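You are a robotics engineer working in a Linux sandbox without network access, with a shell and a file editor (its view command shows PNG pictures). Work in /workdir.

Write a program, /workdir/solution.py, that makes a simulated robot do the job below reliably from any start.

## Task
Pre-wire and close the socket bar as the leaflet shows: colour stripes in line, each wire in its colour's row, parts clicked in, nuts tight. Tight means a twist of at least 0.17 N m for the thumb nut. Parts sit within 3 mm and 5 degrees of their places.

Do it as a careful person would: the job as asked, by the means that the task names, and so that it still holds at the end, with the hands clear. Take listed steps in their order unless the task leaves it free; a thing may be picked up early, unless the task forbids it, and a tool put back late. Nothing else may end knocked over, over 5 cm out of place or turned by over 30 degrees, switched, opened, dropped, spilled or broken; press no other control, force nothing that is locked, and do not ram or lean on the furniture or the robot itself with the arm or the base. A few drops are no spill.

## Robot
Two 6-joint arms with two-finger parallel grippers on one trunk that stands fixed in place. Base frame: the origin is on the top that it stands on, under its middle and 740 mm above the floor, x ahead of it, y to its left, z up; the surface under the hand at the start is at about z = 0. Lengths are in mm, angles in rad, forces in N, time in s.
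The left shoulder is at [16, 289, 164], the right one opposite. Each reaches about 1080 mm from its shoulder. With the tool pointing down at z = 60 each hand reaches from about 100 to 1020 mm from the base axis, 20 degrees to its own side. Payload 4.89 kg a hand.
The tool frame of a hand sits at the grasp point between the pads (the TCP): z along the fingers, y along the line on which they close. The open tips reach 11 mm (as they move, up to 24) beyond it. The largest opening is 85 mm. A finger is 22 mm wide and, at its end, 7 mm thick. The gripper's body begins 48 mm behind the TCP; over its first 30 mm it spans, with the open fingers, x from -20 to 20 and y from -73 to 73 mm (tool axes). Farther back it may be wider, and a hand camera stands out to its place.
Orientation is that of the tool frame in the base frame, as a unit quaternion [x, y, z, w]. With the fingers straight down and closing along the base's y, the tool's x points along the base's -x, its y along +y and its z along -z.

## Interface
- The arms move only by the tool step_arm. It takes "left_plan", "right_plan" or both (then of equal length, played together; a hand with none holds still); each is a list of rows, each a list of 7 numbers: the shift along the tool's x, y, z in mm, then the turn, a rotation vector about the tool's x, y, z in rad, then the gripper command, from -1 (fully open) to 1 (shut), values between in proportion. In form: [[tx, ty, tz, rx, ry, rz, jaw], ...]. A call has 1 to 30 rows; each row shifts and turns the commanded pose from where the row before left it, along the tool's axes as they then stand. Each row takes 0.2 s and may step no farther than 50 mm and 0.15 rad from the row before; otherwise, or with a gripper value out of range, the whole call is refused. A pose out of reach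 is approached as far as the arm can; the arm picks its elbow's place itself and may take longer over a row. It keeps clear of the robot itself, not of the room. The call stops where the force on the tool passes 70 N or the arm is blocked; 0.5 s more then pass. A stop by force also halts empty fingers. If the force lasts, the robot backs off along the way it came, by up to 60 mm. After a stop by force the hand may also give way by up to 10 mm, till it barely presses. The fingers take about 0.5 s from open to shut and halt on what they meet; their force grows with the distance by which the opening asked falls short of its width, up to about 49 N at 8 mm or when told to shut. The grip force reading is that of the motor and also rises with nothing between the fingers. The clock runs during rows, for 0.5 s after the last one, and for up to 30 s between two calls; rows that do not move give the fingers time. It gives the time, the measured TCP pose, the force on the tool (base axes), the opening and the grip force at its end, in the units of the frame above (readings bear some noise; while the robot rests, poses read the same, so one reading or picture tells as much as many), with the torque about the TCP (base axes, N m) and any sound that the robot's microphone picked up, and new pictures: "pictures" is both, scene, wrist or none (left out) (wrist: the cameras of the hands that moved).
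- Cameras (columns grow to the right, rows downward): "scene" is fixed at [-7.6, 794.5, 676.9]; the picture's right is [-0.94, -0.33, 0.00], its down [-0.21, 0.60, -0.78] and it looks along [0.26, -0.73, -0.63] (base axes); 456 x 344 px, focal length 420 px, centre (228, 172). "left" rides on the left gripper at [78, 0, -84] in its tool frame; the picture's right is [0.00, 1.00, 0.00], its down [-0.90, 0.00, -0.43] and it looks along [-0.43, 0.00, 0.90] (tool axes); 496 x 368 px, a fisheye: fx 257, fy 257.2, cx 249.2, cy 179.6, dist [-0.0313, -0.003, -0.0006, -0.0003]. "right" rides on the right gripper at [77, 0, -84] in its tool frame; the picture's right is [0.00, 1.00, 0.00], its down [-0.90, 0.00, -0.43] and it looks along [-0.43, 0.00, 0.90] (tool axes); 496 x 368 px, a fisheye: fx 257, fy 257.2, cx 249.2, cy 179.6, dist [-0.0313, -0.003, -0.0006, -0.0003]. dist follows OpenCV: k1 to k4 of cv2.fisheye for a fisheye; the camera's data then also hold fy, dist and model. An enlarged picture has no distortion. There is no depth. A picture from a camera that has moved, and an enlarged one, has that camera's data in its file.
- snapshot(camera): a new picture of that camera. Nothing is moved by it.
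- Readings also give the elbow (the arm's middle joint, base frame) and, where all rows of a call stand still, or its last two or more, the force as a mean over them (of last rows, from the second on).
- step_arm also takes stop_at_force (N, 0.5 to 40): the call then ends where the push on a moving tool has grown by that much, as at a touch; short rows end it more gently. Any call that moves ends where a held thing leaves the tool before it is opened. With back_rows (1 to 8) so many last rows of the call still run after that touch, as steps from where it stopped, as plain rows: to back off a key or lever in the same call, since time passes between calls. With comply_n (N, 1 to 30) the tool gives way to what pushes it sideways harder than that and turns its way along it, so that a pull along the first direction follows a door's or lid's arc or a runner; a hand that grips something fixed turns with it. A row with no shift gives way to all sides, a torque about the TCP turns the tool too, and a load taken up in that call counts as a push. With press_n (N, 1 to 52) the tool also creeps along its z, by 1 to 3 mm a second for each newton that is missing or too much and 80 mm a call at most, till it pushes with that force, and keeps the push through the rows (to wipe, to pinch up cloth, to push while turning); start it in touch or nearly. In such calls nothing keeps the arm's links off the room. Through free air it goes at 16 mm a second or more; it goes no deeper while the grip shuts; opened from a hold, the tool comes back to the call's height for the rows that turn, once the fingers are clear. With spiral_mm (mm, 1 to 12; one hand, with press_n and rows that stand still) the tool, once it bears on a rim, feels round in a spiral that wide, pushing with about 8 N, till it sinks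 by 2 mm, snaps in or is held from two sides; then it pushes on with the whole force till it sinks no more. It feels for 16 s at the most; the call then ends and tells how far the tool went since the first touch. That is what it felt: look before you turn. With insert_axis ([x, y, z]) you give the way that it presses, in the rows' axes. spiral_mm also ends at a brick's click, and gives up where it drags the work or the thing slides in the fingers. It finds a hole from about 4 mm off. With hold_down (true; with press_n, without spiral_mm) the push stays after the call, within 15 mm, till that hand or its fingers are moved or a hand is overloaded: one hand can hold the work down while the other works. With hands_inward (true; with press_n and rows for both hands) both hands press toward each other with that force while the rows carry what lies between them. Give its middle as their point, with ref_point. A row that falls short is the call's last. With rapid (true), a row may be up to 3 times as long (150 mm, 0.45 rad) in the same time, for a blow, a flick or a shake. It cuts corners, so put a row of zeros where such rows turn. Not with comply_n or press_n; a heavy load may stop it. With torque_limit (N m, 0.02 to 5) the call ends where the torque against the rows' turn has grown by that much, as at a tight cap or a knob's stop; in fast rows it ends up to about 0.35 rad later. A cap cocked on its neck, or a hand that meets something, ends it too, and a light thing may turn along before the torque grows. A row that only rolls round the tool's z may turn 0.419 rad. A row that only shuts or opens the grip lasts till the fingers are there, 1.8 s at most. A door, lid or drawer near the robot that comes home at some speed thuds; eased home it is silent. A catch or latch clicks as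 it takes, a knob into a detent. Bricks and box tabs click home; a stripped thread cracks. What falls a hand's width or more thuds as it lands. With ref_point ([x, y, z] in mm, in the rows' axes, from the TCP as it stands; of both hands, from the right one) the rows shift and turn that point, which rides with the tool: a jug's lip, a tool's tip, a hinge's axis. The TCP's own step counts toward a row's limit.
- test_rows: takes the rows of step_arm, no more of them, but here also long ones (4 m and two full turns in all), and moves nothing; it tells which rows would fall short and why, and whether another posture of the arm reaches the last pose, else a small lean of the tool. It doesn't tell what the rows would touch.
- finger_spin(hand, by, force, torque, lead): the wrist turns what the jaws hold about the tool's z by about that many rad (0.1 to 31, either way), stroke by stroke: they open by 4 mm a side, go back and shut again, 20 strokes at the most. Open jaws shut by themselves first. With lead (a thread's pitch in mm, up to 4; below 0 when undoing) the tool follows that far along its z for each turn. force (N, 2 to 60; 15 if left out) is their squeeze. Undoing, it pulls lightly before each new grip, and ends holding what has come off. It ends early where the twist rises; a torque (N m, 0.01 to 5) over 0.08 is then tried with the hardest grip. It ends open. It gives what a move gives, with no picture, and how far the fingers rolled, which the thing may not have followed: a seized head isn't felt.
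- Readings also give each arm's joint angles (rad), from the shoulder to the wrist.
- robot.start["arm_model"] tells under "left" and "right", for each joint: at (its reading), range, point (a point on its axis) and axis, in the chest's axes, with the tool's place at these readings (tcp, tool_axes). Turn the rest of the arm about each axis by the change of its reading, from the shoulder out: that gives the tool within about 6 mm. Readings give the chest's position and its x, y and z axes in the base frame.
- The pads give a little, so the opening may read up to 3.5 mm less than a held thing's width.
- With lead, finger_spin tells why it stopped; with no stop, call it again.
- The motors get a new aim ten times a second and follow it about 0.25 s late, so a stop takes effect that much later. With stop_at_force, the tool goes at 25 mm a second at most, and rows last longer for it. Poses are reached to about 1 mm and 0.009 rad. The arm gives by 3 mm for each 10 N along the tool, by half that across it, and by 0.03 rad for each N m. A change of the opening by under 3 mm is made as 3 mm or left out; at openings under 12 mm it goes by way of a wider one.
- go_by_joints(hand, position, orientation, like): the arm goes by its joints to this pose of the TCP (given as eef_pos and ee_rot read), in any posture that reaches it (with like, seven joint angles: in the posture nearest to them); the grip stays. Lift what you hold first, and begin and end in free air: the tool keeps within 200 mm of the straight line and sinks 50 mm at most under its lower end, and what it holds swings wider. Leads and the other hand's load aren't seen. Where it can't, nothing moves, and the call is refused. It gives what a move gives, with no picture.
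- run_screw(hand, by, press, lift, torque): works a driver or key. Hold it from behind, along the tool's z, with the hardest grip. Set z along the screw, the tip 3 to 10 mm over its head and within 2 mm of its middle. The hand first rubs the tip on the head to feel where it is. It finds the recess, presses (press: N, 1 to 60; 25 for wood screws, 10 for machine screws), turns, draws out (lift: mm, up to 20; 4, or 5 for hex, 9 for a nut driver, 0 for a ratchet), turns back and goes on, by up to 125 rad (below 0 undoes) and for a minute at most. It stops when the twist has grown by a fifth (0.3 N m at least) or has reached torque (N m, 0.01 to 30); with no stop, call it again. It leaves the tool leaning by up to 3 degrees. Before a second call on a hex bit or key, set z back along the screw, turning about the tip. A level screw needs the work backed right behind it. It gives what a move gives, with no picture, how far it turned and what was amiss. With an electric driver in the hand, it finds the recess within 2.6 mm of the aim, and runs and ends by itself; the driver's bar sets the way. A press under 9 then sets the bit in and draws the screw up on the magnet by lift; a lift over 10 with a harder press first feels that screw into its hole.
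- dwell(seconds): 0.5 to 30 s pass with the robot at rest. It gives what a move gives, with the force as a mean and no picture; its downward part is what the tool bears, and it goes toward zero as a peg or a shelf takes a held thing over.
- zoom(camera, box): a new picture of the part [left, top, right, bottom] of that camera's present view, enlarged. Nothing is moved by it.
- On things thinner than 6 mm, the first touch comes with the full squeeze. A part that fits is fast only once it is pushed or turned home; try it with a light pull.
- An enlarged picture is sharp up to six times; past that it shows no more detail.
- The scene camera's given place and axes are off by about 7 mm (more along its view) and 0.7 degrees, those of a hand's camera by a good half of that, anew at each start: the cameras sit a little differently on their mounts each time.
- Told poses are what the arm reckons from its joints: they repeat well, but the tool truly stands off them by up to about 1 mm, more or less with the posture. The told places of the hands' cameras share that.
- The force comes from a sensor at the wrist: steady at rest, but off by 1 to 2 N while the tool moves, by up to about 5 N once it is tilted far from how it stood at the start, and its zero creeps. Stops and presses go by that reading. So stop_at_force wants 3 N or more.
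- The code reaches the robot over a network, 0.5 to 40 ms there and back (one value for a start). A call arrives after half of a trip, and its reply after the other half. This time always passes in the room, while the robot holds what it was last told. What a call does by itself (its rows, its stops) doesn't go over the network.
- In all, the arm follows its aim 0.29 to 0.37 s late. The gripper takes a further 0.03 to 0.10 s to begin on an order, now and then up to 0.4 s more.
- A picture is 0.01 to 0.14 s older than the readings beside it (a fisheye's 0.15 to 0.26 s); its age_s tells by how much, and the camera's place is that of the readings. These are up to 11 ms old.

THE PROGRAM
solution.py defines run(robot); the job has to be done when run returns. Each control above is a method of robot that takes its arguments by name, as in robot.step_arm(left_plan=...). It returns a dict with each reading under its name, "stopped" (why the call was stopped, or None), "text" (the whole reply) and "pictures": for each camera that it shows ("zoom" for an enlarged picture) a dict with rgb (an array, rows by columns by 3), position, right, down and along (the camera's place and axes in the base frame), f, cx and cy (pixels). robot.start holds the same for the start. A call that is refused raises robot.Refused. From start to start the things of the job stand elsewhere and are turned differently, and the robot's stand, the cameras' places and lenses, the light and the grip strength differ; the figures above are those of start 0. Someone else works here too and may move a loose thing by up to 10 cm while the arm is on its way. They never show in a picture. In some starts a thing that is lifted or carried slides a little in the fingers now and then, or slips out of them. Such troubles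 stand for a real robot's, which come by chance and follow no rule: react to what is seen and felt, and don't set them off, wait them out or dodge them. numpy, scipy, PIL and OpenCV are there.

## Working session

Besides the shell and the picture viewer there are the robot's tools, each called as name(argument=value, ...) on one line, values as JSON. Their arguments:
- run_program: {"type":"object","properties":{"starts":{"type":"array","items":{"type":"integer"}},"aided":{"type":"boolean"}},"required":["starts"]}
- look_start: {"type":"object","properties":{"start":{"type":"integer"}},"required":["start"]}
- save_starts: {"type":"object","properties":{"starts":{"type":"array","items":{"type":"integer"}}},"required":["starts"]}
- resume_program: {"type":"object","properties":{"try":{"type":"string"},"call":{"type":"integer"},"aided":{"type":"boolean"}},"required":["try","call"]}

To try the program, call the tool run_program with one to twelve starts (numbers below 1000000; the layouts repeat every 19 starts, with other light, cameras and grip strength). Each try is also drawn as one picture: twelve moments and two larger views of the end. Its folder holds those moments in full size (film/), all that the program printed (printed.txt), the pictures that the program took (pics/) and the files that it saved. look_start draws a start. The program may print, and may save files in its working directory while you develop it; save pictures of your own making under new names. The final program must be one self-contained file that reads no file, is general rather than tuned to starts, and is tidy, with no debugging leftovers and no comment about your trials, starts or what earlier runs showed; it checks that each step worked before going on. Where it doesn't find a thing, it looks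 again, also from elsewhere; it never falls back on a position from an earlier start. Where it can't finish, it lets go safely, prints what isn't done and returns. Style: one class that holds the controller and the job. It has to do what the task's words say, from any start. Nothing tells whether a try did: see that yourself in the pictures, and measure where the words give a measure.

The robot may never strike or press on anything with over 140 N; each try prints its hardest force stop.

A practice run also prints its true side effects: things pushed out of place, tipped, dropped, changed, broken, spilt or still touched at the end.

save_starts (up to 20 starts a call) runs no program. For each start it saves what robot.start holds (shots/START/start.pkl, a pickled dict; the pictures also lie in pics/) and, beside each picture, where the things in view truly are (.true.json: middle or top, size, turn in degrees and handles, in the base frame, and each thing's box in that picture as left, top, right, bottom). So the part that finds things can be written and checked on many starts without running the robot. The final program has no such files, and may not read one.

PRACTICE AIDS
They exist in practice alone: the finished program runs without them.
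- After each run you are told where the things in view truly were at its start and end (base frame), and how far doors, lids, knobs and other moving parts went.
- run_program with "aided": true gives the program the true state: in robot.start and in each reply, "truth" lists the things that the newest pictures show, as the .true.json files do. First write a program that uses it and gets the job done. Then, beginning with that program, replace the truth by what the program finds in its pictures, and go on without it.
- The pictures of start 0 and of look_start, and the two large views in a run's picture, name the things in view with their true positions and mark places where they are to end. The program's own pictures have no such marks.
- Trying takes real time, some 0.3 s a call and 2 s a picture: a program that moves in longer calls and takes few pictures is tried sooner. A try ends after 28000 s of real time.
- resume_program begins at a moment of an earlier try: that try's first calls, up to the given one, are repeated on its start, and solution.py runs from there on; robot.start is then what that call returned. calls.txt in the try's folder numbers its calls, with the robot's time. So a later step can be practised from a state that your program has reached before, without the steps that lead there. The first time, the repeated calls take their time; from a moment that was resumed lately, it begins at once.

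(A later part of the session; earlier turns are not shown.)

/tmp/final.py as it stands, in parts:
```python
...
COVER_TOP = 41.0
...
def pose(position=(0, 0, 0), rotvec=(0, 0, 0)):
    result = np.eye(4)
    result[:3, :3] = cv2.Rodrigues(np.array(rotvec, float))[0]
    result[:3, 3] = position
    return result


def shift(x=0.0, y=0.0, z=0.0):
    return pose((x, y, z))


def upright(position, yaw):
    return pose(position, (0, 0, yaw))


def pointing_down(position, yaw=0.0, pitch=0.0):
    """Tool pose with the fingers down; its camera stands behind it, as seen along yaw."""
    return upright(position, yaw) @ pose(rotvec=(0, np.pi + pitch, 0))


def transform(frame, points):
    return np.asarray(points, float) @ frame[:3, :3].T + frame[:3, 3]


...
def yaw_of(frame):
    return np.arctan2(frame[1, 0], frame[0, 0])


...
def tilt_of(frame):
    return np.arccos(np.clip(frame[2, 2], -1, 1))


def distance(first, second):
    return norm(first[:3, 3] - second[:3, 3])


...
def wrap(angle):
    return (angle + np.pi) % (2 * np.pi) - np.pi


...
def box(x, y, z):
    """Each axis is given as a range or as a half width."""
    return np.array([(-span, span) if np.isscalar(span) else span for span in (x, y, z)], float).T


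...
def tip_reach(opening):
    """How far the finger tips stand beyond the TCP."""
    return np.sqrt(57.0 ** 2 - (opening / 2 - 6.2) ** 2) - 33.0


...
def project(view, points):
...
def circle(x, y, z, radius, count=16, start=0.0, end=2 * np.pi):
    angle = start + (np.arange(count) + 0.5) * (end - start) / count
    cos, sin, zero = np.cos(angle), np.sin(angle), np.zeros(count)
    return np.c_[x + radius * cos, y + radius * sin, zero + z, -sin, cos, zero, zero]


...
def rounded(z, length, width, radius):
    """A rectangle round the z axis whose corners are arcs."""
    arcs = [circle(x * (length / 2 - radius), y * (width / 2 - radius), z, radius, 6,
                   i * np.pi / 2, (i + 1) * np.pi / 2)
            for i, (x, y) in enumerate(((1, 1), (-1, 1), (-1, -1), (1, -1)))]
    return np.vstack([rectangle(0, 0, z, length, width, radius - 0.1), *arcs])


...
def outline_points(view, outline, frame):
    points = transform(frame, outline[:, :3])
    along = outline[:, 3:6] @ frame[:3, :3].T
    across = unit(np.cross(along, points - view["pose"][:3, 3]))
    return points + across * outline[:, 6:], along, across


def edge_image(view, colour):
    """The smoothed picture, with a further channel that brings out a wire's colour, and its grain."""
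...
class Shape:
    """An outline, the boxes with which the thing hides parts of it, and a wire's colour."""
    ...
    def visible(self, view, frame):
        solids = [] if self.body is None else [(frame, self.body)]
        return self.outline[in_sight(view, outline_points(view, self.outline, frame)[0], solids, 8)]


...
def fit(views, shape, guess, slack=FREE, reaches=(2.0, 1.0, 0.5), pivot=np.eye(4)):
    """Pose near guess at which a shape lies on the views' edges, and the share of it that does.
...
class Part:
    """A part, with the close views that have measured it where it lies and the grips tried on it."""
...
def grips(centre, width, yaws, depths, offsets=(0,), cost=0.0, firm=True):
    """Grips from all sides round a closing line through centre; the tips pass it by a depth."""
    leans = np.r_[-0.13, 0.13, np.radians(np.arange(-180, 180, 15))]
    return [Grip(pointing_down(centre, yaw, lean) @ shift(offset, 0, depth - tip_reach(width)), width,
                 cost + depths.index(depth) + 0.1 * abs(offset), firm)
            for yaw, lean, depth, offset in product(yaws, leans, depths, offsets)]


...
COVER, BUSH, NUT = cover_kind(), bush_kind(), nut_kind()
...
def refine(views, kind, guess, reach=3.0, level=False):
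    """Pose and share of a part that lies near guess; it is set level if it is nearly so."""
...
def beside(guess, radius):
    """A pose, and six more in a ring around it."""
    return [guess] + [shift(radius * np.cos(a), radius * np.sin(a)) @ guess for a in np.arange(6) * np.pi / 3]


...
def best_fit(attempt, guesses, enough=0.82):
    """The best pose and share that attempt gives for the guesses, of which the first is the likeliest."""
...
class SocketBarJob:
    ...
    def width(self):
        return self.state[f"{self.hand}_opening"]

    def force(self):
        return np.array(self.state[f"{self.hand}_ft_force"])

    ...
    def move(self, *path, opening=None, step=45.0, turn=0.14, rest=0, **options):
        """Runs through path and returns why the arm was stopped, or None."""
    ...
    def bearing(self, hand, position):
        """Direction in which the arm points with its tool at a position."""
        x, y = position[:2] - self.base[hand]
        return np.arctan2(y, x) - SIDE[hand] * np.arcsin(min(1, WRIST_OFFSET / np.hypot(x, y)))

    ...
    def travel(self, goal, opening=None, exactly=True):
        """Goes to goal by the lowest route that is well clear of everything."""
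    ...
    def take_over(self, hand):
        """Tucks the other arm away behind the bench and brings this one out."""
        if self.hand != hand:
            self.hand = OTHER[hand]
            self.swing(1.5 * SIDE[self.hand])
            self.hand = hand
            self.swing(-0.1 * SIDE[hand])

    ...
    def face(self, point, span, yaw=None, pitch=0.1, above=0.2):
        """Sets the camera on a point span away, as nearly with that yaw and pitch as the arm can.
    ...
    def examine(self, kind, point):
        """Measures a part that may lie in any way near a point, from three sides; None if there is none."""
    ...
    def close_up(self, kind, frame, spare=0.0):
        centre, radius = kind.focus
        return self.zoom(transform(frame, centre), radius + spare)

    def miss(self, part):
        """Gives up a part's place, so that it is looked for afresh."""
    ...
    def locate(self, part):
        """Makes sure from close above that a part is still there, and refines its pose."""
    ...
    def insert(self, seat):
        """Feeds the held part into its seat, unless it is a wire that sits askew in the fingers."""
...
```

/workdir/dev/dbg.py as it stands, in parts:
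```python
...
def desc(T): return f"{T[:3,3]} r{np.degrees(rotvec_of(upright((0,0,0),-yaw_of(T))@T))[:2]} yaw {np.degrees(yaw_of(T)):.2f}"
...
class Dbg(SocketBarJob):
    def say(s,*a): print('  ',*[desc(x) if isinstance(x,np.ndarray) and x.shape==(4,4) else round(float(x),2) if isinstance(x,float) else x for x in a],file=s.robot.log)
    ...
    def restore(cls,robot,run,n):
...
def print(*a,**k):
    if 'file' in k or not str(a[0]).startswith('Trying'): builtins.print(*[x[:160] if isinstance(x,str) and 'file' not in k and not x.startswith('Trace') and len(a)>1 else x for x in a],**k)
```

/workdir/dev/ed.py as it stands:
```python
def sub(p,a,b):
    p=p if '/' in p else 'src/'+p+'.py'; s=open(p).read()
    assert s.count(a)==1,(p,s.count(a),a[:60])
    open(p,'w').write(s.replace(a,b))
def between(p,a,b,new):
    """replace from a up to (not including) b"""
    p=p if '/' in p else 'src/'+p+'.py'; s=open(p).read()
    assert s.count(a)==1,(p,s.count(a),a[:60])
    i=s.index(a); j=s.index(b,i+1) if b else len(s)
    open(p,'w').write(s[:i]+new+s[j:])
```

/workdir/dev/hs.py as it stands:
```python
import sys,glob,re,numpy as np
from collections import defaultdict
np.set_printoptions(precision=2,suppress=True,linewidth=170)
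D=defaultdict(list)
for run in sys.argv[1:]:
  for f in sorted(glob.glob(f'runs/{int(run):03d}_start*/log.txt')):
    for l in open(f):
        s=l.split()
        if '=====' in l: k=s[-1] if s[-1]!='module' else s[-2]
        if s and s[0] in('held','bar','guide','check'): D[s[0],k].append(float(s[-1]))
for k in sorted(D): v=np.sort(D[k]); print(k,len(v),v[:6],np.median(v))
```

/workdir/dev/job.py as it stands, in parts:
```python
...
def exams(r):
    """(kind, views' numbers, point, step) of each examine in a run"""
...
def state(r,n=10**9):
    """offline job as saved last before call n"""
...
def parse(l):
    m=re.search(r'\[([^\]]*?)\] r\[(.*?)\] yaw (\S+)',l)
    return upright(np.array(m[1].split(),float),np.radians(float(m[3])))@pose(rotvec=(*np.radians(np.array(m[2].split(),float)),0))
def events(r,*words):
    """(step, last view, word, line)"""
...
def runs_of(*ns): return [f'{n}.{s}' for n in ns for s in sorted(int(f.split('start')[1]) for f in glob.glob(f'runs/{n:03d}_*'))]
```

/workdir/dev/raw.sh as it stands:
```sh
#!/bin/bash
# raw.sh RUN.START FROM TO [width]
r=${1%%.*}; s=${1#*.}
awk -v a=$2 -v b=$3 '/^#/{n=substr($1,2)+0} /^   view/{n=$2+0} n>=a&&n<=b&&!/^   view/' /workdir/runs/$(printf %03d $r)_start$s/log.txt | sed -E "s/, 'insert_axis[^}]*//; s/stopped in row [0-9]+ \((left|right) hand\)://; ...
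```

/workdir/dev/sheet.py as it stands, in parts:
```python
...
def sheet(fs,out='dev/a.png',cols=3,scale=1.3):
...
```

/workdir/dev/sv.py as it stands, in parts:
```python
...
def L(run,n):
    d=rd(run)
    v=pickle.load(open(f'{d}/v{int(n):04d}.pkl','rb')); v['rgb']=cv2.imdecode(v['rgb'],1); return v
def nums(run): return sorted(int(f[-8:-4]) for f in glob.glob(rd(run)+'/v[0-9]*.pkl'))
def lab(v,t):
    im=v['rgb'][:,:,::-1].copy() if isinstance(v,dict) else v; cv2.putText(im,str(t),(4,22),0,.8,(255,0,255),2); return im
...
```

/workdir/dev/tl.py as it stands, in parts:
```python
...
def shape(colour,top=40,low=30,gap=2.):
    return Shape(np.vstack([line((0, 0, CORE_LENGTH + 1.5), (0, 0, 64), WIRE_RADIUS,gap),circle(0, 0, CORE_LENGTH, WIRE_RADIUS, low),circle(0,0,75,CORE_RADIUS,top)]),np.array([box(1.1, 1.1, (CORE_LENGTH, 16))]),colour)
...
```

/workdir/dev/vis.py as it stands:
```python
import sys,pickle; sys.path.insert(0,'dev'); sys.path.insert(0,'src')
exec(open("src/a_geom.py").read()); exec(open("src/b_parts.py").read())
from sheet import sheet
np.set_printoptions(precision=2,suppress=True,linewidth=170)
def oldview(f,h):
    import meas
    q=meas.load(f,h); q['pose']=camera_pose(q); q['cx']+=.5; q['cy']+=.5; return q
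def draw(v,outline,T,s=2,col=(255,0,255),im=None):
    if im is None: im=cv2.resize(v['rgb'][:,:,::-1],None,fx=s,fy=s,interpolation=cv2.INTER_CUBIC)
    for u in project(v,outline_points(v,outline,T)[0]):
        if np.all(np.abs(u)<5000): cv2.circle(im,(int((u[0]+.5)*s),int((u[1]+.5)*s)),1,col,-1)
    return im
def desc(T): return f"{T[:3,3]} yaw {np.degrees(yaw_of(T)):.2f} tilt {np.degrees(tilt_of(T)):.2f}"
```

View /workdir/dev/a.png

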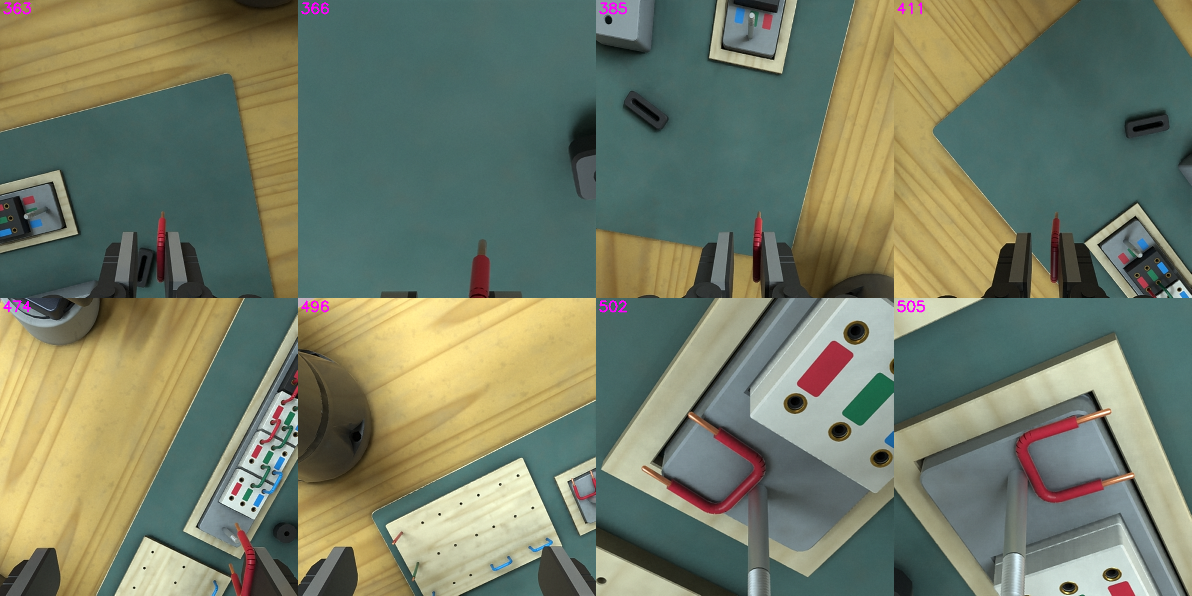

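```bash
cd /workdir && dev/raw.sh 57.245 358 374 170 | grep -v test; echo ...; dev/raw.sh 57.245 427 431 130;  dev/raw.sh 57.245 452 456 130; echo; dev/raw.sh 57.249 444 452 150; python3 - <<'EOP'
import sys; sys.path.insert(0,'dev')
from sv import *
sheet([lab(L(r,n),f'{r} {n}') for r,n in (('57.245',365),('57.245',468),('57.245',474),('57.245',464),('57.249',446),('57.249',461),('57.249',464),('57.249',467))],cols=4,scale=.6)
EOP
```

```text
#358 r [277.5, 298.5, 64.8] y-90.2 t38.0 F[0.0, 0.1, 1.2] o38.8 g0.1 
#359 r [277.7, 298.8, 38.2] y-90.1 t38.0 F[0.2, 0.5, 1.3] o38.8 g0.0 sf10 
#360 r [277.9, 297.5, 32.8] y-90.3 t38.0 F[-0.1, 0.8, 2.5] o38.8 g0.0 sf4 FSTOP
 floor [ 0.47 -0.54 -2.38]
#361 r [277.9, 297.5, 33.7] y-90.3 t38.0 F[-0.3, 0.0, 3.8] o27.6 g45.9 
#362 r [277.9, 297.0, 87.6] y-90.1 t38.0 F[0.2, 0.1, 0.7] o27.6 g45.6 
#363 r [296.7, -36.8, 127.4] y119.6 t32.2 F[0.3, 1.5, 0.2] o27.6 g46.1 
#364 r [302.0, -132.0, 72.7] y179.6 t52.0 F[0.9, 2.7, 0.9] o27.6 g45.8 
 held [-0.16 0.03 -0.26] r[-0.01 4.78] yaw -0.10 1.0
#366 r [302.9, -132.3, 50.2] y179.7 t57.1 F[0.5, 2.8, 1.0] o27.6 g46.2 sf10 
#367 r [303.0, -132.3, 44.8] y179.7 t57.1 F[0.2, 3.1, 0.9] o27.6 g45.8 sf4 FSTOP
 setdown 8.71
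#368 r [301.0, -134.3, 43.6] y177.0 t57.0 F[3.7, 3.3, 5.1] o27.6 g46.0 {'press_n': 5, 'spiral_mm': 3} went [-2.0, -1.8, -1.2]
 RETRY the red link does not go into the rack
#369 r [299.8, -134.4, 104.0] y178.1 t56.9 F[0.7, 2.9, 0.2] o27.6 g44.9 
#370 r [267.8, 330.1, 132.3] y-0.9 t57.2 F[-3.0, -3.5, 2.1] o27.6 g45.5 right OOR: row 27 (row 27: the arm would meet the other arm; short by 10.0 mm and 0.0 rad)
#371 r [267.6, 330.3, 131.0] y-0.9 t57.2 F[-2.7, -4.0, 2.2] o27.6 g46.4 sf4 
#372 r [267.6, 330.3, 130.9] y-0.9 t57.2 F[-2.7, -4.1, 2.1] o27.6 g45.8 
#373 r [267.6, 330.3, 130.9] y-0.9 t57.2 F[-2.9, -4.0, 2.2] o35.2 g0.1 heard: thud
#374 r [267.7, 330.1, 186.8] y-0.9 t57.2 F[-2.4, -3.8, 1.1] o35.2 g0.0 
...
#427 r [265.7, 331.2, 38.5] y179.9 t37.9 F[-3.0, -1.6, 1.7] o38.0 g0.1 sf10 
#428 r [265.3, 331.4, 32.8] y179.8 t38.5 F[-2.3, -2.4, 2.6] o38.0 g0.0 sf4 FSTOP
 floor [-0.32 0.41 -2.35]
#429 r [265.0, 331.6, 33.7] y179.8 t38.5 F[-3.0, -0.9, 4.2] o27.6 g45.7 
#430 r [265.1, 331.3, 88.1] y179.9 t38.5 F[-2.5, -2.1, 0.5] o27.6 g46.1 
#431 r [273.9, 209.7, 128.1] y179.9 t14.9 F[-1.6, -0.4, 0.8] o0.0 g35.3 the held thing left the tool heard: thud
 RETRY the red link slipped out of the fingers
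#452 r [207.0, 246.0, 36.7] y78.8 t45.0 F[-2.7, 0.4, 0.7] o38.8 g0.1 sf10 
#453 r [206.7, 246.0, 32.0] y79.4 t45.0 F[-2.2, 0.3, 1.4] o38.8 g0.4 sf4 FSTOP
 floor [-0.2 -0.1 -1.69]
#454 r [206.9, 246.3, 32.8] y79.4 t45.0 F[-1.0, 0.5, 2.8] o27.6 g45.5 
#455 r [206.7, 246.2, 86.9] y79.3 t45.0 F[-2.6, 0.0, 0.3] o27.6 g45.9 
#456 r [259.2, -132.1, 75.0] y-0.1 t45.1 F[-2.8, -2.9, 1.5] o0.0 g36.8 the held thing left the tool
 RETRY the red link slipped out of the fingers

#444 l [261.6, 271.6, 86.5] y-0.6 t51.2 F[1.8, -1.1, 1.0] o27.6 g40.6 
#445 l [207.7, -235.8, 79.2] y-0.1 t38.3 F[-1.2, 0.1, -1.0] o27.6 g40.9 
 held [-0.1 -0.09 0.61] r[ 0.03 -3.17] yaw -0.04 0.96
#447 l [209.6, -236.8, 58.5] y0.4 t35.4 F[-1.1, 0.0, -1.3] o27.6 g40.9 sf10 
#448 l [209.8, -237.2, 54.4] y0.4 t35.4 F[-1.0, -0.5, -0.8] o27.6 g40.7 sf4 FSTOP
 setdown 10.19
#449 l [210.2, -236.7, 48.9] y2.2 t35.6 F[2.0, 2.7, 4.2] o27.6 g41.1 {'press_n': 5, 'spiral_mm': 3} went [0.6, 0.3, -5.3]
#450 l [208.4, -237.2, 48.8] y1.2 t36.1 F[-0.8, -0.3, -0.7] o27.6 g41.0 
#451 l [208.1, -237.2, 48.6] y1.2 t36.1 F[-0.9, -0.1, -1.6] o35.2 g0.0 
#452 l [208.3, -237.3, 103.7] y1.2 t36.1 F[-1.1, 0.2, -1.6] o35.2 g0.0 
 plan red link left last True cost 3.23 w 27.3 lean 0.0 0.0 roll 0 [-0. 0. 39.81] [-48. 15. 4.9] r[0. 0.] yaw 0.00
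```

View /workdir/dev/a.png

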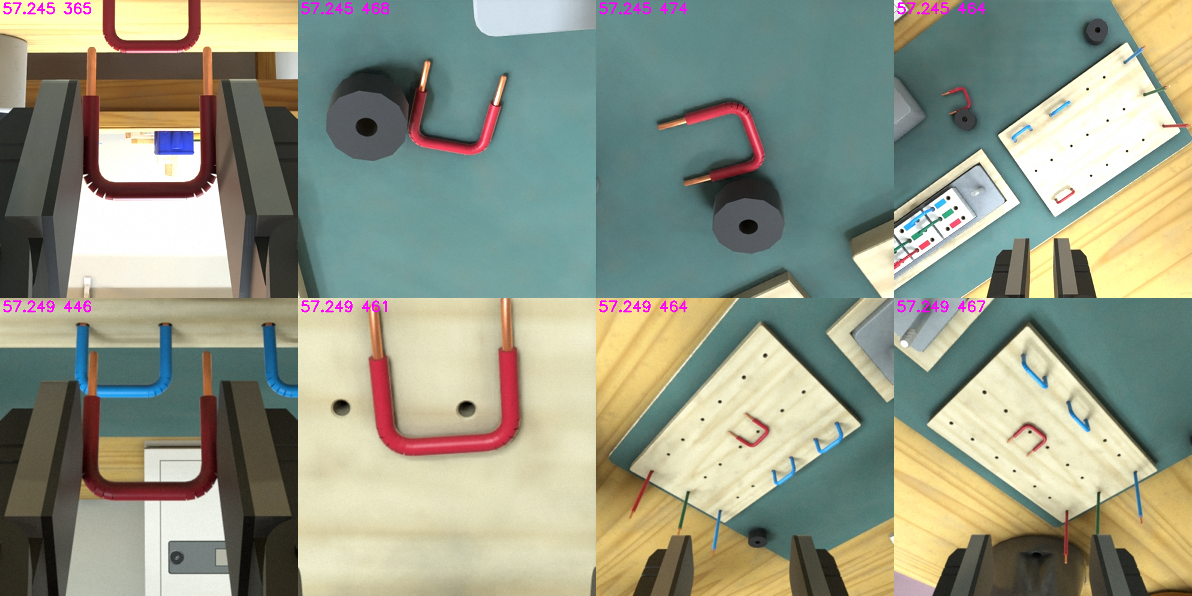

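```bash
cd /workdir && cat > dev/ws.py <<'EOP'
import sys,glob,re
short={'turned':'TURN','slipped':'DROP','rack':'norack','gripped':'nogrip','where it was':'gone','not go in':'noin','between':'empty','met some':'met','stopped':'armstop','home':'nothome'}
n=0
for f in sorted(sum((glob.glob(f'runs/{int(r):03d}_start*/log.txt') for r in sys.argv[1:]),[])):
    n+=1; steps={}; k=None
    for l in open(f):
        s=l.split()
        if not s: continue
        if s[0]=='=====': k=int(s[1]); steps[k]=[]
        elif k is None: continue
        elif s[0]=='plan': w=s[s.index('w')+1]
        elif s[0]=='locate': steps[k].append('f' if w=='3.3' else 'a')
        elif s[0]=='floor': steps[k][-1]='s'
        elif s[0]=='held':
            v=re.findall(r'-?\d+\.\d*',l); 
            if abs(float(v[2]))>2.5 or abs(float(v[5]))>3 or abs(float(v[4]))>2: steps[k].append(f'h(z{float(v[2]):.0f},p{float(v[4]):.0f},t{float(v[5]):.0f})')
        elif s[0]=='setdown': steps[k].append('set%.0f'%float(s[1]))
        elif s[0]=='spiral': steps[k].append('sp')
        elif s[0]=='RETRY':
            t=[v for a,v in short.items() if a in l][0]
            if steps[k][-1:]!=[t]: steps[k].append(t)
        elif s[0]=='STOPPED': steps[k].append('FAILED')
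    for k,e in steps.items():
        if 4<=k<=15 and any(x not in('a','f','sp') for x in e) or 4<=k<=12 and 'sp' in e: print(f[5:8],f.split('start')[1][:-8],k,*e[:22])
print(n,'runs')
EOP
python3 dev/ws.py 46 49 50 55 57
```

```text
046 1 7 a h(z-0,p-0,t19) a
046 1 10 a sp
046 10 8 a TURN gone nogrip armstop a empty nogrip gone nogrip s empty a empty gone nogrip FAILED
046 16 9 a sp
046 16 11 a h(z-1,p0,t19) TURN s a
049 201 11 a sp
049 201 13 f h(z-6,p0,t0) sp h(z-5,p0,t-0) sp sp
049 201 15 f h(z10,p0,t-0) sp sp
049 202 4 f sp
049 202 13 f h(z-5,p-0,t-0) sp sp
049 202 15 f h(z-4,p0,t-0) sp
049 203 5 f sp
049 203 9 a sp
049 204 9 a sp
049 204 10 a sp
049 204 12 a TURN s set-0 DROP s set4 a
049 207 11 a sp
049 207 15 f h(z-8,p-0,t-0)
049 208 6 f sp
049 208 15 f h(z-4,p0,t-0) sp sp h(z-7,p-0,t0) sp sp noin s set8 f gone s DROP nogrip FAILED
049 209 10 a sp
050 208 5 f sp
050 210 6 f h(z-3,p0,t0)
050 210 15 nothome nogrip s empty f gone FAILED
050 211 4 f sp
050 212 6 f sp
050 216 11 a h(z-0,p-0,t16) set-0 a
050 217 5 f sp
050 219 4 f sp
055 220 7 a sp
055 220 10 a sp
055 221 9 a TURN s set0 a
055 222 5 f sp
055 222 7 a sp
055 222 10 a sp
055 229 4 f sp
055 229 6 f sp
055 232 12 a h(z-2,p0,t10) set-0 a TURN s set9 a
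055 233 4 f sp
055 233 9 a TURN s DROP s set8 a
055 235 9 a sp
055 238 6 f sp
057 240 9 a sp
057 242 4 f sp
057 242 5 f sp
057 242 6 f sp
057 243 5 f sp
057 243 10 a TURN nogrip FAILED
057 244 6 f h(z3,p0,t-0)
057 244 7 a sp
057 245 8 a h(z1,p-0,t-13) set-1 a
057 245 9 a TURN s h(z-0,p5,t-0) set9 norack s set0 s DROP s DROP nogrip a
057 245 10 nogrip FAILED
057 246 5 f sp
057 246 8 a sp
057 247 9 a sp
057 249 5 f sp
057 249 9 a TURN s h(z1,p-3,t-0) set-0 a
057 249 10 a TURN s h(z1,p-3,t-0) set10 a gone a gone a gone FAILED
057 257 8 a sp
51 runs
```

```bash
cd /workdir && cat > dev/y.py <<'EOP'
import sys,glob,re,numpy as np
from collections import defaultdict
np.set_printoptions(precision=1,suppress=True,linewidth=170)
D=defaultdict(list); S=defaultdict(list)
for f in sorted(sum((glob.glob(f'runs/{int(r):03d}_start*/log.txt') for r in (44,46,49,50,55,57)),[])):
    k=None
    for l in open(f):
        s=l.split()
        if not s: continue
        if s[0]=='=====': k=int(s[1]); hz=0
        elif s[0]=='plan': w=s[s.index('w')+1]; hz=0
        elif s[0]=='held': hz+=float(re.findall(r'-?\d+\.\d*',l)[2])
        elif s[0]=='released':
            key='module' if k<4 else 'link'+w if k<13 else 'tail' if k<16 else 'other'
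            D[key].append(float(s[1])-hz)
        elif s[0]=='spiral' and 4<=k<13: S[w].append([float(x) for x in re.findall(r'-?\d+\.\d*',l)[:3]])
for k,v in D.items(): v=np.sort(v); print(k,len(v),v[:6],np.median(v),v[-12:])
for k,v in S.items(): v=np.array(v); print(k,len(v)); print(v.T)
EOP
python3 dev/y.py; python3 dev/an.py 57.257 170 26
```

```text
module 250 [-9.3 -6.5 -6.2 -5.9 -5.6 -5.2] -0.42 [1.  1.  1.  1.1 1.1 1.2 1.2 1.3 1.5 1.6 1.7 1.9]
link3.3 186 [-6.7 -5.1 -5.  -3.9 -3.6 -3.4] 0.06 [2.1 2.1 2.2 2.3 2.3 2.4 2.4 2.5 2.7 2.7 3.6 5.4]
link27.3 355 [-4.2 -4.2 -3.6 -3.5 -3.5 -3.1] -0.81 [0.9 1.  1.  1.1 1.1 1.1 1.1 1.2 1.3 1.8 2.7 2.9]
tail 168 [-18.8  -5.   -4.3  -3.9  -3.2  -3. ] -0.31500000000000006 [ 0.8  0.8  1.   1.2  1.4  1.4  2.3  6.2  6.9 11.5 16.3 20.4]
other 224 [-3.8 -2.5 -2.2 -2.1 -1.3 -1.3] 2.75 [ 8.7  8.8  8.8  9.   9.   9.   9.   9.1  9.1  9.3  9.5 10.6]
3.3 22
[[-0.3 -0.3 -0.2  0.3  1.6 -0.2 -0.6  0.2 -2.   0.2 -0.6  0.3 -0.4 -1.4 -2.2  0.5 -0.3 -1.  -1.1 -0.4 -0.5  1.2]
 [-0.2 -0.9  0.1 -0.4 -2.9  0.1 -0.3 -0.2  1.7  0.4  0.1  0.1  0.4  1.6  2.4 -0.6 -0.7 -0.4 -0.9  0.5  0.   3.3]
 [ 0.6  1.  -0.6 -0.9  0.4  0.3 -0.7 -0.4  0.8  0.7 -0.5 -0.1 -0.3 -0.9 -1.7 -1.2  0.6  0.2 -0.1  2.   1.7  0.9]]
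27.3 27
[[-0.1 -0.2 -0.5 -0.3  0.3 -0.3 -0.1  0.   0.1  0.3  0.5  0.1 -0.2  0.1  0.4 -1.7  0.7 -0.7  0.4  0.1 -0.3 -0.2  0.2  0.3 -0.1 -0.1 -0. ]
 [ 0.1  0.3 -0.5  0.3 -0.3  0.  -0.1 -0.1 -0.1  0.1  0.2 -1.  -0.1  0.3  1.1  1.2 -0.2  0.1 -0.  -1.8  0.2  0.4  0.4  0.   0.1 -1.5 -0.9]
 [-0.4 -0.3 -0.7 -0.9  0.2 -0.5 -0.2 -1.2 -1.  -0.6 -0.9 -0.2 -0.3 -0.  -0.8  1.  -1.1 -0.7 -1.3  0.4  0.4  0.6  0.1 -1.7 -0.4 -0.7 -0.5]]
## 257 layout 10
  spirals 2
  1/103 inspect socket module [290.88 464.95 31.37] r[0. 0.] yaw -87.65 0.59 d 6.75
  1/112 examine socket module [290.52 464.09 31.8 ] r[ 0.83 -17.96] yaw -92.32 misfit -1 share 0.99 from [289.62 466.93 12.04]
  1/114 plan socket module left last True cost 4.15 w 45 lean 0.31 0.0 roll 0 
  1/114 plan socket module left last True cost 2.75 w 45 lean 0.31 0.0 roll 0 
  1/127 examine socket module [289.66 463.67 31.2 ] r[ 0.88 -17.83] yaw -92.21 misfit -1 share 0.91 from [290.55 460.08 19.43]
  1/127 plan socket module left last True cost 2.87 w 45 lean 0.31 0.0 roll 0 
  17/505 examine cable bush [362.31 104.67 10.32] r[-179.37 -0. ] yaw 172.36 misfit 0.09 share 0.8 from [362.92 105.02 15.54]
  17/505 plan cable bush left last False cost 35.67 w 50 lean 0.53 1.05 roll 0 
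  17/522 plan cable bush left last False cost 17.34 w 50 lean 0.79 0.79 roll 0 
  17/534 examine cable bush [401.22 303.17 17.99] r[ -3.59 -86.99] yaw 94.41 misfit 0.02 share 0.69 from [400.4 310.75 19.24]
  17/534 plan cable bush left last False cost 17.84 w 50 lean 0.73 0.79 roll 0 
  17/575 released -0.57 clicked False
  17/581 pressed -1.58 0
  17/582 #582 955s step l [298.7, 154.8, 95.9] y-56.8 t0.7 F[-0.3, 0.2, 1.2] o40.3 g0.2 stopped in row 1 (left hand): the held thing left the tool; the commanded pose is now the m
  17/584 RETRY the cable bush is not home
  17/600 examine cable bush [299.13 153.9 61.27] r[167.33 -1.04] yaw -82.41 misfit 0.69 share 0.53 from [300.38 154.64 65.6 ]
  17/600 RETRY the cable bush is not where it was
  17/605 strays
  17/637 strays [298.66 197.14 15.08]
  17/646 examine cable bush [314.31 189.38 3.97] r[133.88 -5.16] yaw 83.48 misfit 0.72 share 0.6 from [298.66 197.14 15.08]
  17/649 strays
  17/652 strays [305.98 188.83 15.08]
  17/661 examine cable bush [299.87 196.58 21.25] r[ -0.25 -52.13] yaw 90.12 misfit 1.2 share 0.71 from [305.98 188.83 15.08]
  ... 47
  17/816 strays
  17/816 STOPPED no cable bush is in sight
  17/819 #819 1334s step l [-225.3, 515.2, 208.1] y-146.3 t32.3 F[0.2, 0.1, 0.4] o85.2 g0.1 left hand out of reach, approached as far as the arm can: row 2 (row 2: joint 1 at its 
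```

```bash
cd /workdir && grep -A6 "===== 17" runs/057_start257/log.txt | cut -c1-150 | grep -v '^#'; python3 dev/hs.py 57; grep -h "inspect cable\|inspect thumb" runs/057*/log.txt | awk '{printf "%s:%s ",$2,$(NF-2)}'; cat > dev/y.py <<'EOP'
import sys; sys.path.insert(0,'dev')
from job import *
r='57.257'; ns=[n for n in nums(r) if 490<=n<=505]
up=upright((362.3,104.7,21.5),np.radians(172.4)); V=[L(r,n) for n in ns]
T,s=refine(V[1:],BUSH,up); print(); print(desc(T),s,[edge_image(v,None)[1] for v in V])
ims=[]
for v in V+[L(r,n) for n in (528,531,534,597)]:
    im=np.clip(255*(v['rgb'][:,:,::-1]/255.)**0.55,0,255).astype(np.uint8).copy()
    if any(v is w for w in V):
      for p in project(v,outline_points(v,BUSH.shape.visible(v,T),T)[0]): cv2.circle(im,tuple(int(round(x)) for x in p),1,(255,0,255),-1)
    h=im.shape[0]; ims.append(cv2.resize(im[h//5:-h//5,h//5:-h//5],(320,320)))
sheet(ims,cols=4,scale=1)
EOP
python3 dev/y.py
```

```text
   ===== 17 cable bush
   plan cable bush left last True cost 3.7 w 50 lean 0.0 0.0 roll 0 [ 0.   -0.   15.81] [84.   0.  51.6] r[0. 0.] yaw 0.00
   view 496
   inspect cable bush [362.02 104.86  22.1 ] r[0. 0.] yaw 172.31 0.78 d 0.93
   view 499
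('bar', 'bush') 9 [0.9  0.96 0.96 0.97 0.97 0.98] 0.97
('bar', 'cover') 9 [0.7  0.75 0.78 0.79 0.81 0.81] 0.81
('bar', 'link') 101 [0.9  0.91 0.98 0.98 0.99 0.99] 1.0
('bar', 'nut') 16 [0.82 0.84 0.85 0.87 0.89 0.89] 0.915
('bar', 'socket') 36 [0. 0. 0. 0. 0. 0.] 0.685
('bar', 'switch') 12 [0. 0. 0. 0. 0. 0.] 0.0
('bar', 'tail') 27 [0.82 0.83 0.83 0.83 0.84 0.86] 0.93
('check', 'cover') 9 [0.7  0.77 0.86 0.9  0.94 0.95] 0.94
('check', 'nut') 16 [0.92 0.92 0.92 0.93 0.94 0.96] 0.96
('guide', 'bush') 9 [0.96 0.97 0.97 0.98 1.   1.  ] 1.0
('guide', 'nut') 16 [0.46 0.88 0.9  0.93 0.94 0.95] 0.965
('held', 'bush') 11 [0.84 0.92 0.93 0.94 0.95 0.96] 0.96
('held', 'cover') 9 [0.77 0.85 0.88 0.88 0.88 0.89] 0.88
('held', 'link') 106 [0.77 0.8  0.83 0.86 0.87 0.87] 0.98
('held', 'nut') 21 [0.91 0.94 0.95 0.95 0.95 0.96] 0.96
('held', 'socket') 38 [0.28 0.89 0.93 0.96 0.96 0.96] 0.98
('held', 'switch') 13 [0.18 0.99 0.99 0.99 0.99 0.99] 0.99
('held', 'tail') 27 [0.65 0.73 0.76 0.78 0.81 0.82] 0.96
cable:0.99 thumb:0.99 thumb:0.93 cable:0.99 thumb:0.98 thumb:0.93 cable:0.93 thumb:0.97 thumb:0.94 cable:1.0 thumb:0.96 thumb:0.96 cable:0.99 thumb:0.52 thumb:0.99 thumb:0.94 cable:0.99 thumb:0.99 thumb:0.98 cable:0.96 thumb:0.99 thumb:0.92 cable:1.0 thumb:0.97 thumb:0.46 thumb:0.99 thumb:0.93 cable:0.78 cable:0.84 cable:0.66 
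[362.23 104.67  20.55] yaw 172.23 tilt 0.00 0.7538022813688213 [np.float32(0.12103702), np.float32(0.11236067), np.float32(0.100176826), np.float32(0.08813994), np.float32(0.10367972)]
```

View /workdir/dev/a.png

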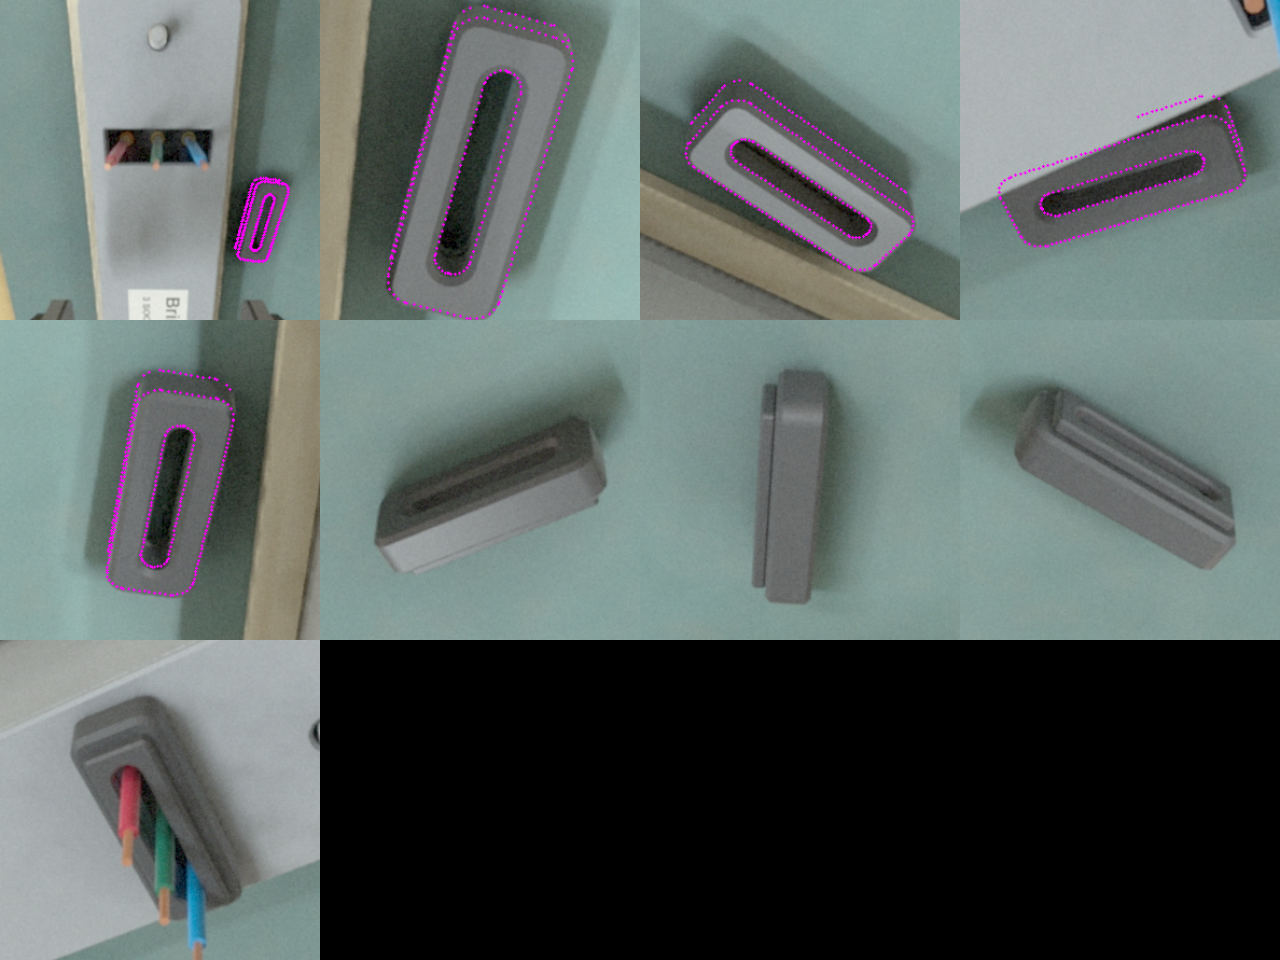

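```bash
cd /workdir && cat > dev/y.py <<'EOP'
import sys; sys.path.insert(0,'dev')
from job import *
r='57.257'
def shape(w,l,z,rad=1.5):
    o=np.vstack([rounded(-1.3, 19, 49.6, 4.4), rounded(-9, 19, 49.6, 4.4), rounded(-1.3, 5.9, 35.5, 2.95),
       rounded(z,w,l,rad),rounded(-10.2,w,l,rad),rounded(z,5.9,35.5,2.95)])
    return Shape(o,np.array([box(9.4, 22.5, (-8.8, -1.5)), box(7.3, 24.7, (-8.8, -1.5)),box(w/2-.3,l/2-.6,(z+.2,-9))]))
side=[L(r,n) for n in (528,531,534)]; g=parse([l for s,n,w,l in events(r,'examine') if n==534][0]); m=shift(z=-5.15)
g=g@m@pose(rotvec=(np.pi,0,0))@inv(m)
down=[L(r,n) for n in (594,597,600)]; h=parse([l for s,n,w,l in events(r,'examine') if n==600][0])
res=[]
for w,l,z in product((12.4,13,13.6,14.2),(42.4,43,43.6,44.2),(-11.8,-12.4,-13)):
    S=shape(w,l,z); a=fit(side,S,g,(2,2,2,.1,.1,.1),(2,1,.6),m); b=fit(down,S,h,(2,2,2,.1,.1,.1),(3,2,1,.6),m)
    res.append((a[1]+b[1],w,l,z,a,b,S))
res.sort(key=lambda x:-x[0])
for x in res[:6]: print(x[1:4],round(x[4][1],2),round(x[5][1],2),desc(x[5][0]))
_,_,_,_,a,b,S=res[0]; ims=[]
for v,T in [(v,a[0]) for v in side]+[(v,b[0]) for v in down]:
    im=np.clip(255*(v['rgb'][:,:,::-1]/255.)**0.55,0,255).astype(np.uint8).copy()
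    for p in project(v,outline_points(v,S.visible(v,T),T)[0])[::2]: cv2.circle(im,tuple(int(round(x)) for x in p),1,(255,0,255),-1)
    h=im.shape[0]; ims.append(cv2.resize(im[h//5:-h//5,h//5:-h//5],(360,360)))
sheet(ims,cols=3,scale=1)
EOP
python3 dev/y.py
```

```text
(13.6, 42.4, -13) 0.81 0.57 [298.64 153.89  61.34] yaw -83.65 tilt 167.08
(13.6, 43, -13) 0.82 0.56 [298.68 153.91  61.31] yaw -83.71 tilt 167.13
(14.2, 42.4, -13) 0.83 0.55 [298.56 153.73  61.26] yaw -83.52 tilt 166.76
(13.6, 43.6, -13) 0.82 0.56 [298.66 153.91  61.32] yaw -83.70 tilt 167.11
(13, 44.2, -13) 0.8 0.57 [299.22 154.1   61.23] yaw -83.92 tilt 167.67
(13.6, 44.2, -13) 0.8 0.57 [299.01 153.95  61.27] yaw -83.85 tilt 167.26
```

View /workdir/dev/a.png

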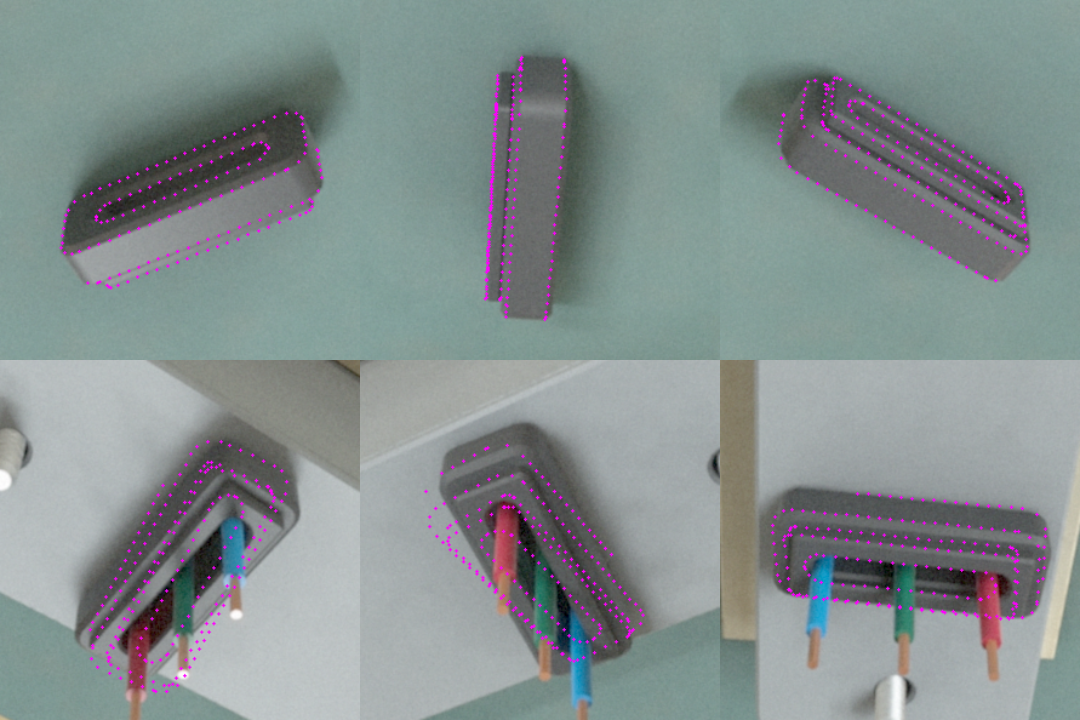

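```bash
cd /workdir && PYTHONPATH=dev python3 - <<'EOP'
from ed import *
between('b_parts','    outline = np.vstack([rounded(-1.3, 19, 49.6, 4.4)','    options = grips((0, 0, -5), 19','''    outline = np.vstack([rounded(-1.3, 19, 49.6, 4.4), rounded(-9, 19, 49.6, 4.4), rounded(-12.6, 13, 43, 1.5),
                         rounded(-1.3, 5.9, 35.5, 2.95), rounded(-12.4, 5.9, 35.5, 2.95)])
    shape = Shape(outline, np.array([box(9.4, 22.5, (-8.8, -1.5)), box(7.3, 24.7, (-8.8, -1.5)),
                                     box(6.2, 21, (-12.2, -9))]))
''')
EOP
cat > dev/y.py <<'EOP'
import sys; sys.path.insert(0,'dev')
from job import *
m=shift(*BUSH.hull.mean(0)); F=m@pose(rotvec=(np.pi,0,0))@inv(m)
C=[('57.257',505),('57.257',534),('57.257',600),('44.4',487),('50.216',546),('50.219',507),('55.232',575)]
for r,n in C:
    ns=[e[1] for e in exams(r) if e[1][-1]==n][0]; V=[L(r,k) for k in ns]
    g=parse([l for s,k,w,l in events(r,'examine') if k==n][0])
    if n==600: g=upright((299,154,61.5),np.radians(87))@pose(rotvec=(np.pi,0,0))
    if n in(505,534): g=g@F
    a=refine(V,BUSH,g); b=max((refine(V,BUSH,a[0]@F@shift(z=z)) for z in (-2,0,2)),key=lambda x:x[1])
    print(r,n,'right',desc(a[0]),round(a[1],2),'flipped',desc(b[0]),round(b[1],2))
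S=[]
for r in runs_of(55,57):
    for step,n,w,l in events(r,'inspect','locate'):
        if 'bush' in l: S.append((round(refine([L(r,n)],BUSH,parse(l),level=True)[1],2),l.split()[-3 if w=='inspect' else -5]))
print(*[f'{a}/{b}' for a,b in sorted(S)[:14]])
EOP
python3 dev/y.py
```

```text
57.257 505 right [362.32 104.78  20.54] yaw 172.27 tilt 0.00 0.75 flipped [362.2  104.82  10.39] yaw 172.40 tilt 179.25 0.56
57.257 534 right [401.19 313.49  16.94] yaw 107.71 tilt 92.03 0.81 flipped [401.16 303.09  18.16] yaw 110.11 tilt 87.22 0.65
57.257 600 right [299.29 154.12  61.38] yaw 87.54 tilt 179.58 0.77 flipped [299.53 154.12  71.37] yaw 87.53 tilt 0.00 0.71
44.4 487 right [363.93 191.51  21.29] yaw -176.68 tilt 0.00 0.91 flipped [363.97 191.54  10.95] yaw -176.67 tilt 179.59 0.62
50.216 546 right [372.77 119.45  20.85] yaw -146.98 tilt 0.00 0.94 flipped [372.92 119.61  10.32] yaw -146.74 tilt 175.12 0.52
50.219 507 right [362.68 103.33  21.75] yaw 172.00 tilt 0.00 0.76 flipped [362.39 103.16  11.76] yaw 172.06 tilt 178.27 0.62
55.232 575 right [363.91 192.72  21.6 ] yaw 3.39 tilt 0.00 0.92 flipped [363.95 192.78  11.3 ] yaw 3.37 tilt 179.49 0.61
0.61/0.95 0.63/0.96 0.66/0.66 0.76/0.76 0.83/0.78 0.83/0.97 0.85/0.84 0.85/0.94 0.9/0.98 0.91/0.92 0.94/0.94 0.95/0.96 0.96/0.97 0.97/0.98
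```

```bash
cd /workdir && PYTHONPATH=dev python3 - <<'EOP'
from ed import *
between('d_look','''        if tilt_of(part.pose) < 0.2:
            yaw = self.bearing''','    def locate(','''        likely = None
        if tilt_of(part.pose) < 0.2:
            yaw = self.bearing(self.hand, point)
            if heading is not None:
                yaw = heading - 1.3 * np.sign(wrap(heading - yaw))
            self.face(point, 215, yaw, pitch=0.0, above=0.1)
            views = [self.close_up(kind, part.pose, 5)]
            found, share = best_fit(lambda guess: refine(views, kind, guess, level=True), beside(part.pose, 4))
            self.say('inspect', kind.name, found, share, 'd', distance(found, part.pose))
            if share > (0.65 if part.racked else 0.8):
                part.pose, part.views = found, views
                return
            likely = Part(kind, found, views) if share > 0.65 else None
        self.loose.remove(part)
        examined = None if part.racked else self.examine(kind, part.middle) or likely
        self.loose.append(part)
        if examined is None:
            self.miss(part)
        part.pose, part.views = examined.pose, examined.views

''')
EOP
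cat > dev/t10.py <<'EOP'
def run(robot):
  j=Dbg.restore(robot,'55.224',638)
  j.take_over('left')
  yaw=yaw_of(j.bar)+np.pi
  for half in (19,16.5,15,13.5,12,10.5,9.5,8.5,7.5):
    top=transform(j.bar,(20,-29-half,COVER_TOP+tip_reach(0)))
    tool=pointing_down(top,yaw)
    if half==19: j.travel(shift(z=40)@tool,opening=0)
    j.move(shift(z=4)@tool,step=8,rest=2); j.move(shift(z=4)@tool,rest=2)
    j.move(shift(z=-24)@tool,step=0.8,stop_at_force=3)
    p=transform(inv(j.bar),j.tool()[:3,3])
    print('gap',half,'y',round(-29-p[1],1),'depth',round(-(j.tool()-tool)[2,3],1),j.force(),bool(j.state['stopped']))
  j.move(shift(z=60)@tool)
  for o in (0,3.3,8,0,7,0,6.5,0):
    t=j.state['time']; j.move(opening=o); print(o,j.width(),round(j.state['time']-t,2))
EOP
./mk t10; grep -h "  lowered" runs/057*/log.txt >/dev/null; cat > dev/y.py <<'EOP'
import glob,numpy as np
A=[]
for f in glob.glob('runs/05[057]*/log.txt'):
    for l in open(f):
        s=l.split()
        if s and s[0]=='=====': k=int(s[1])
        if s and s[0]=='lowered' and 4<=k<7: A.append(float(s[1]))
print(np.histogram(A,np.arange(-3,13)))
EOP
python3 dev/y.py
```

```text
(array([ 0,  0, 14, 38, 30,  9,  1,  0,  0,  3,  3,  7,  2,  1,  0]), array([-3, -2, -1,  0,  1,  2,  3,  4,  5,  6,  7,  8,  9, 10, 11, 12]))
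```

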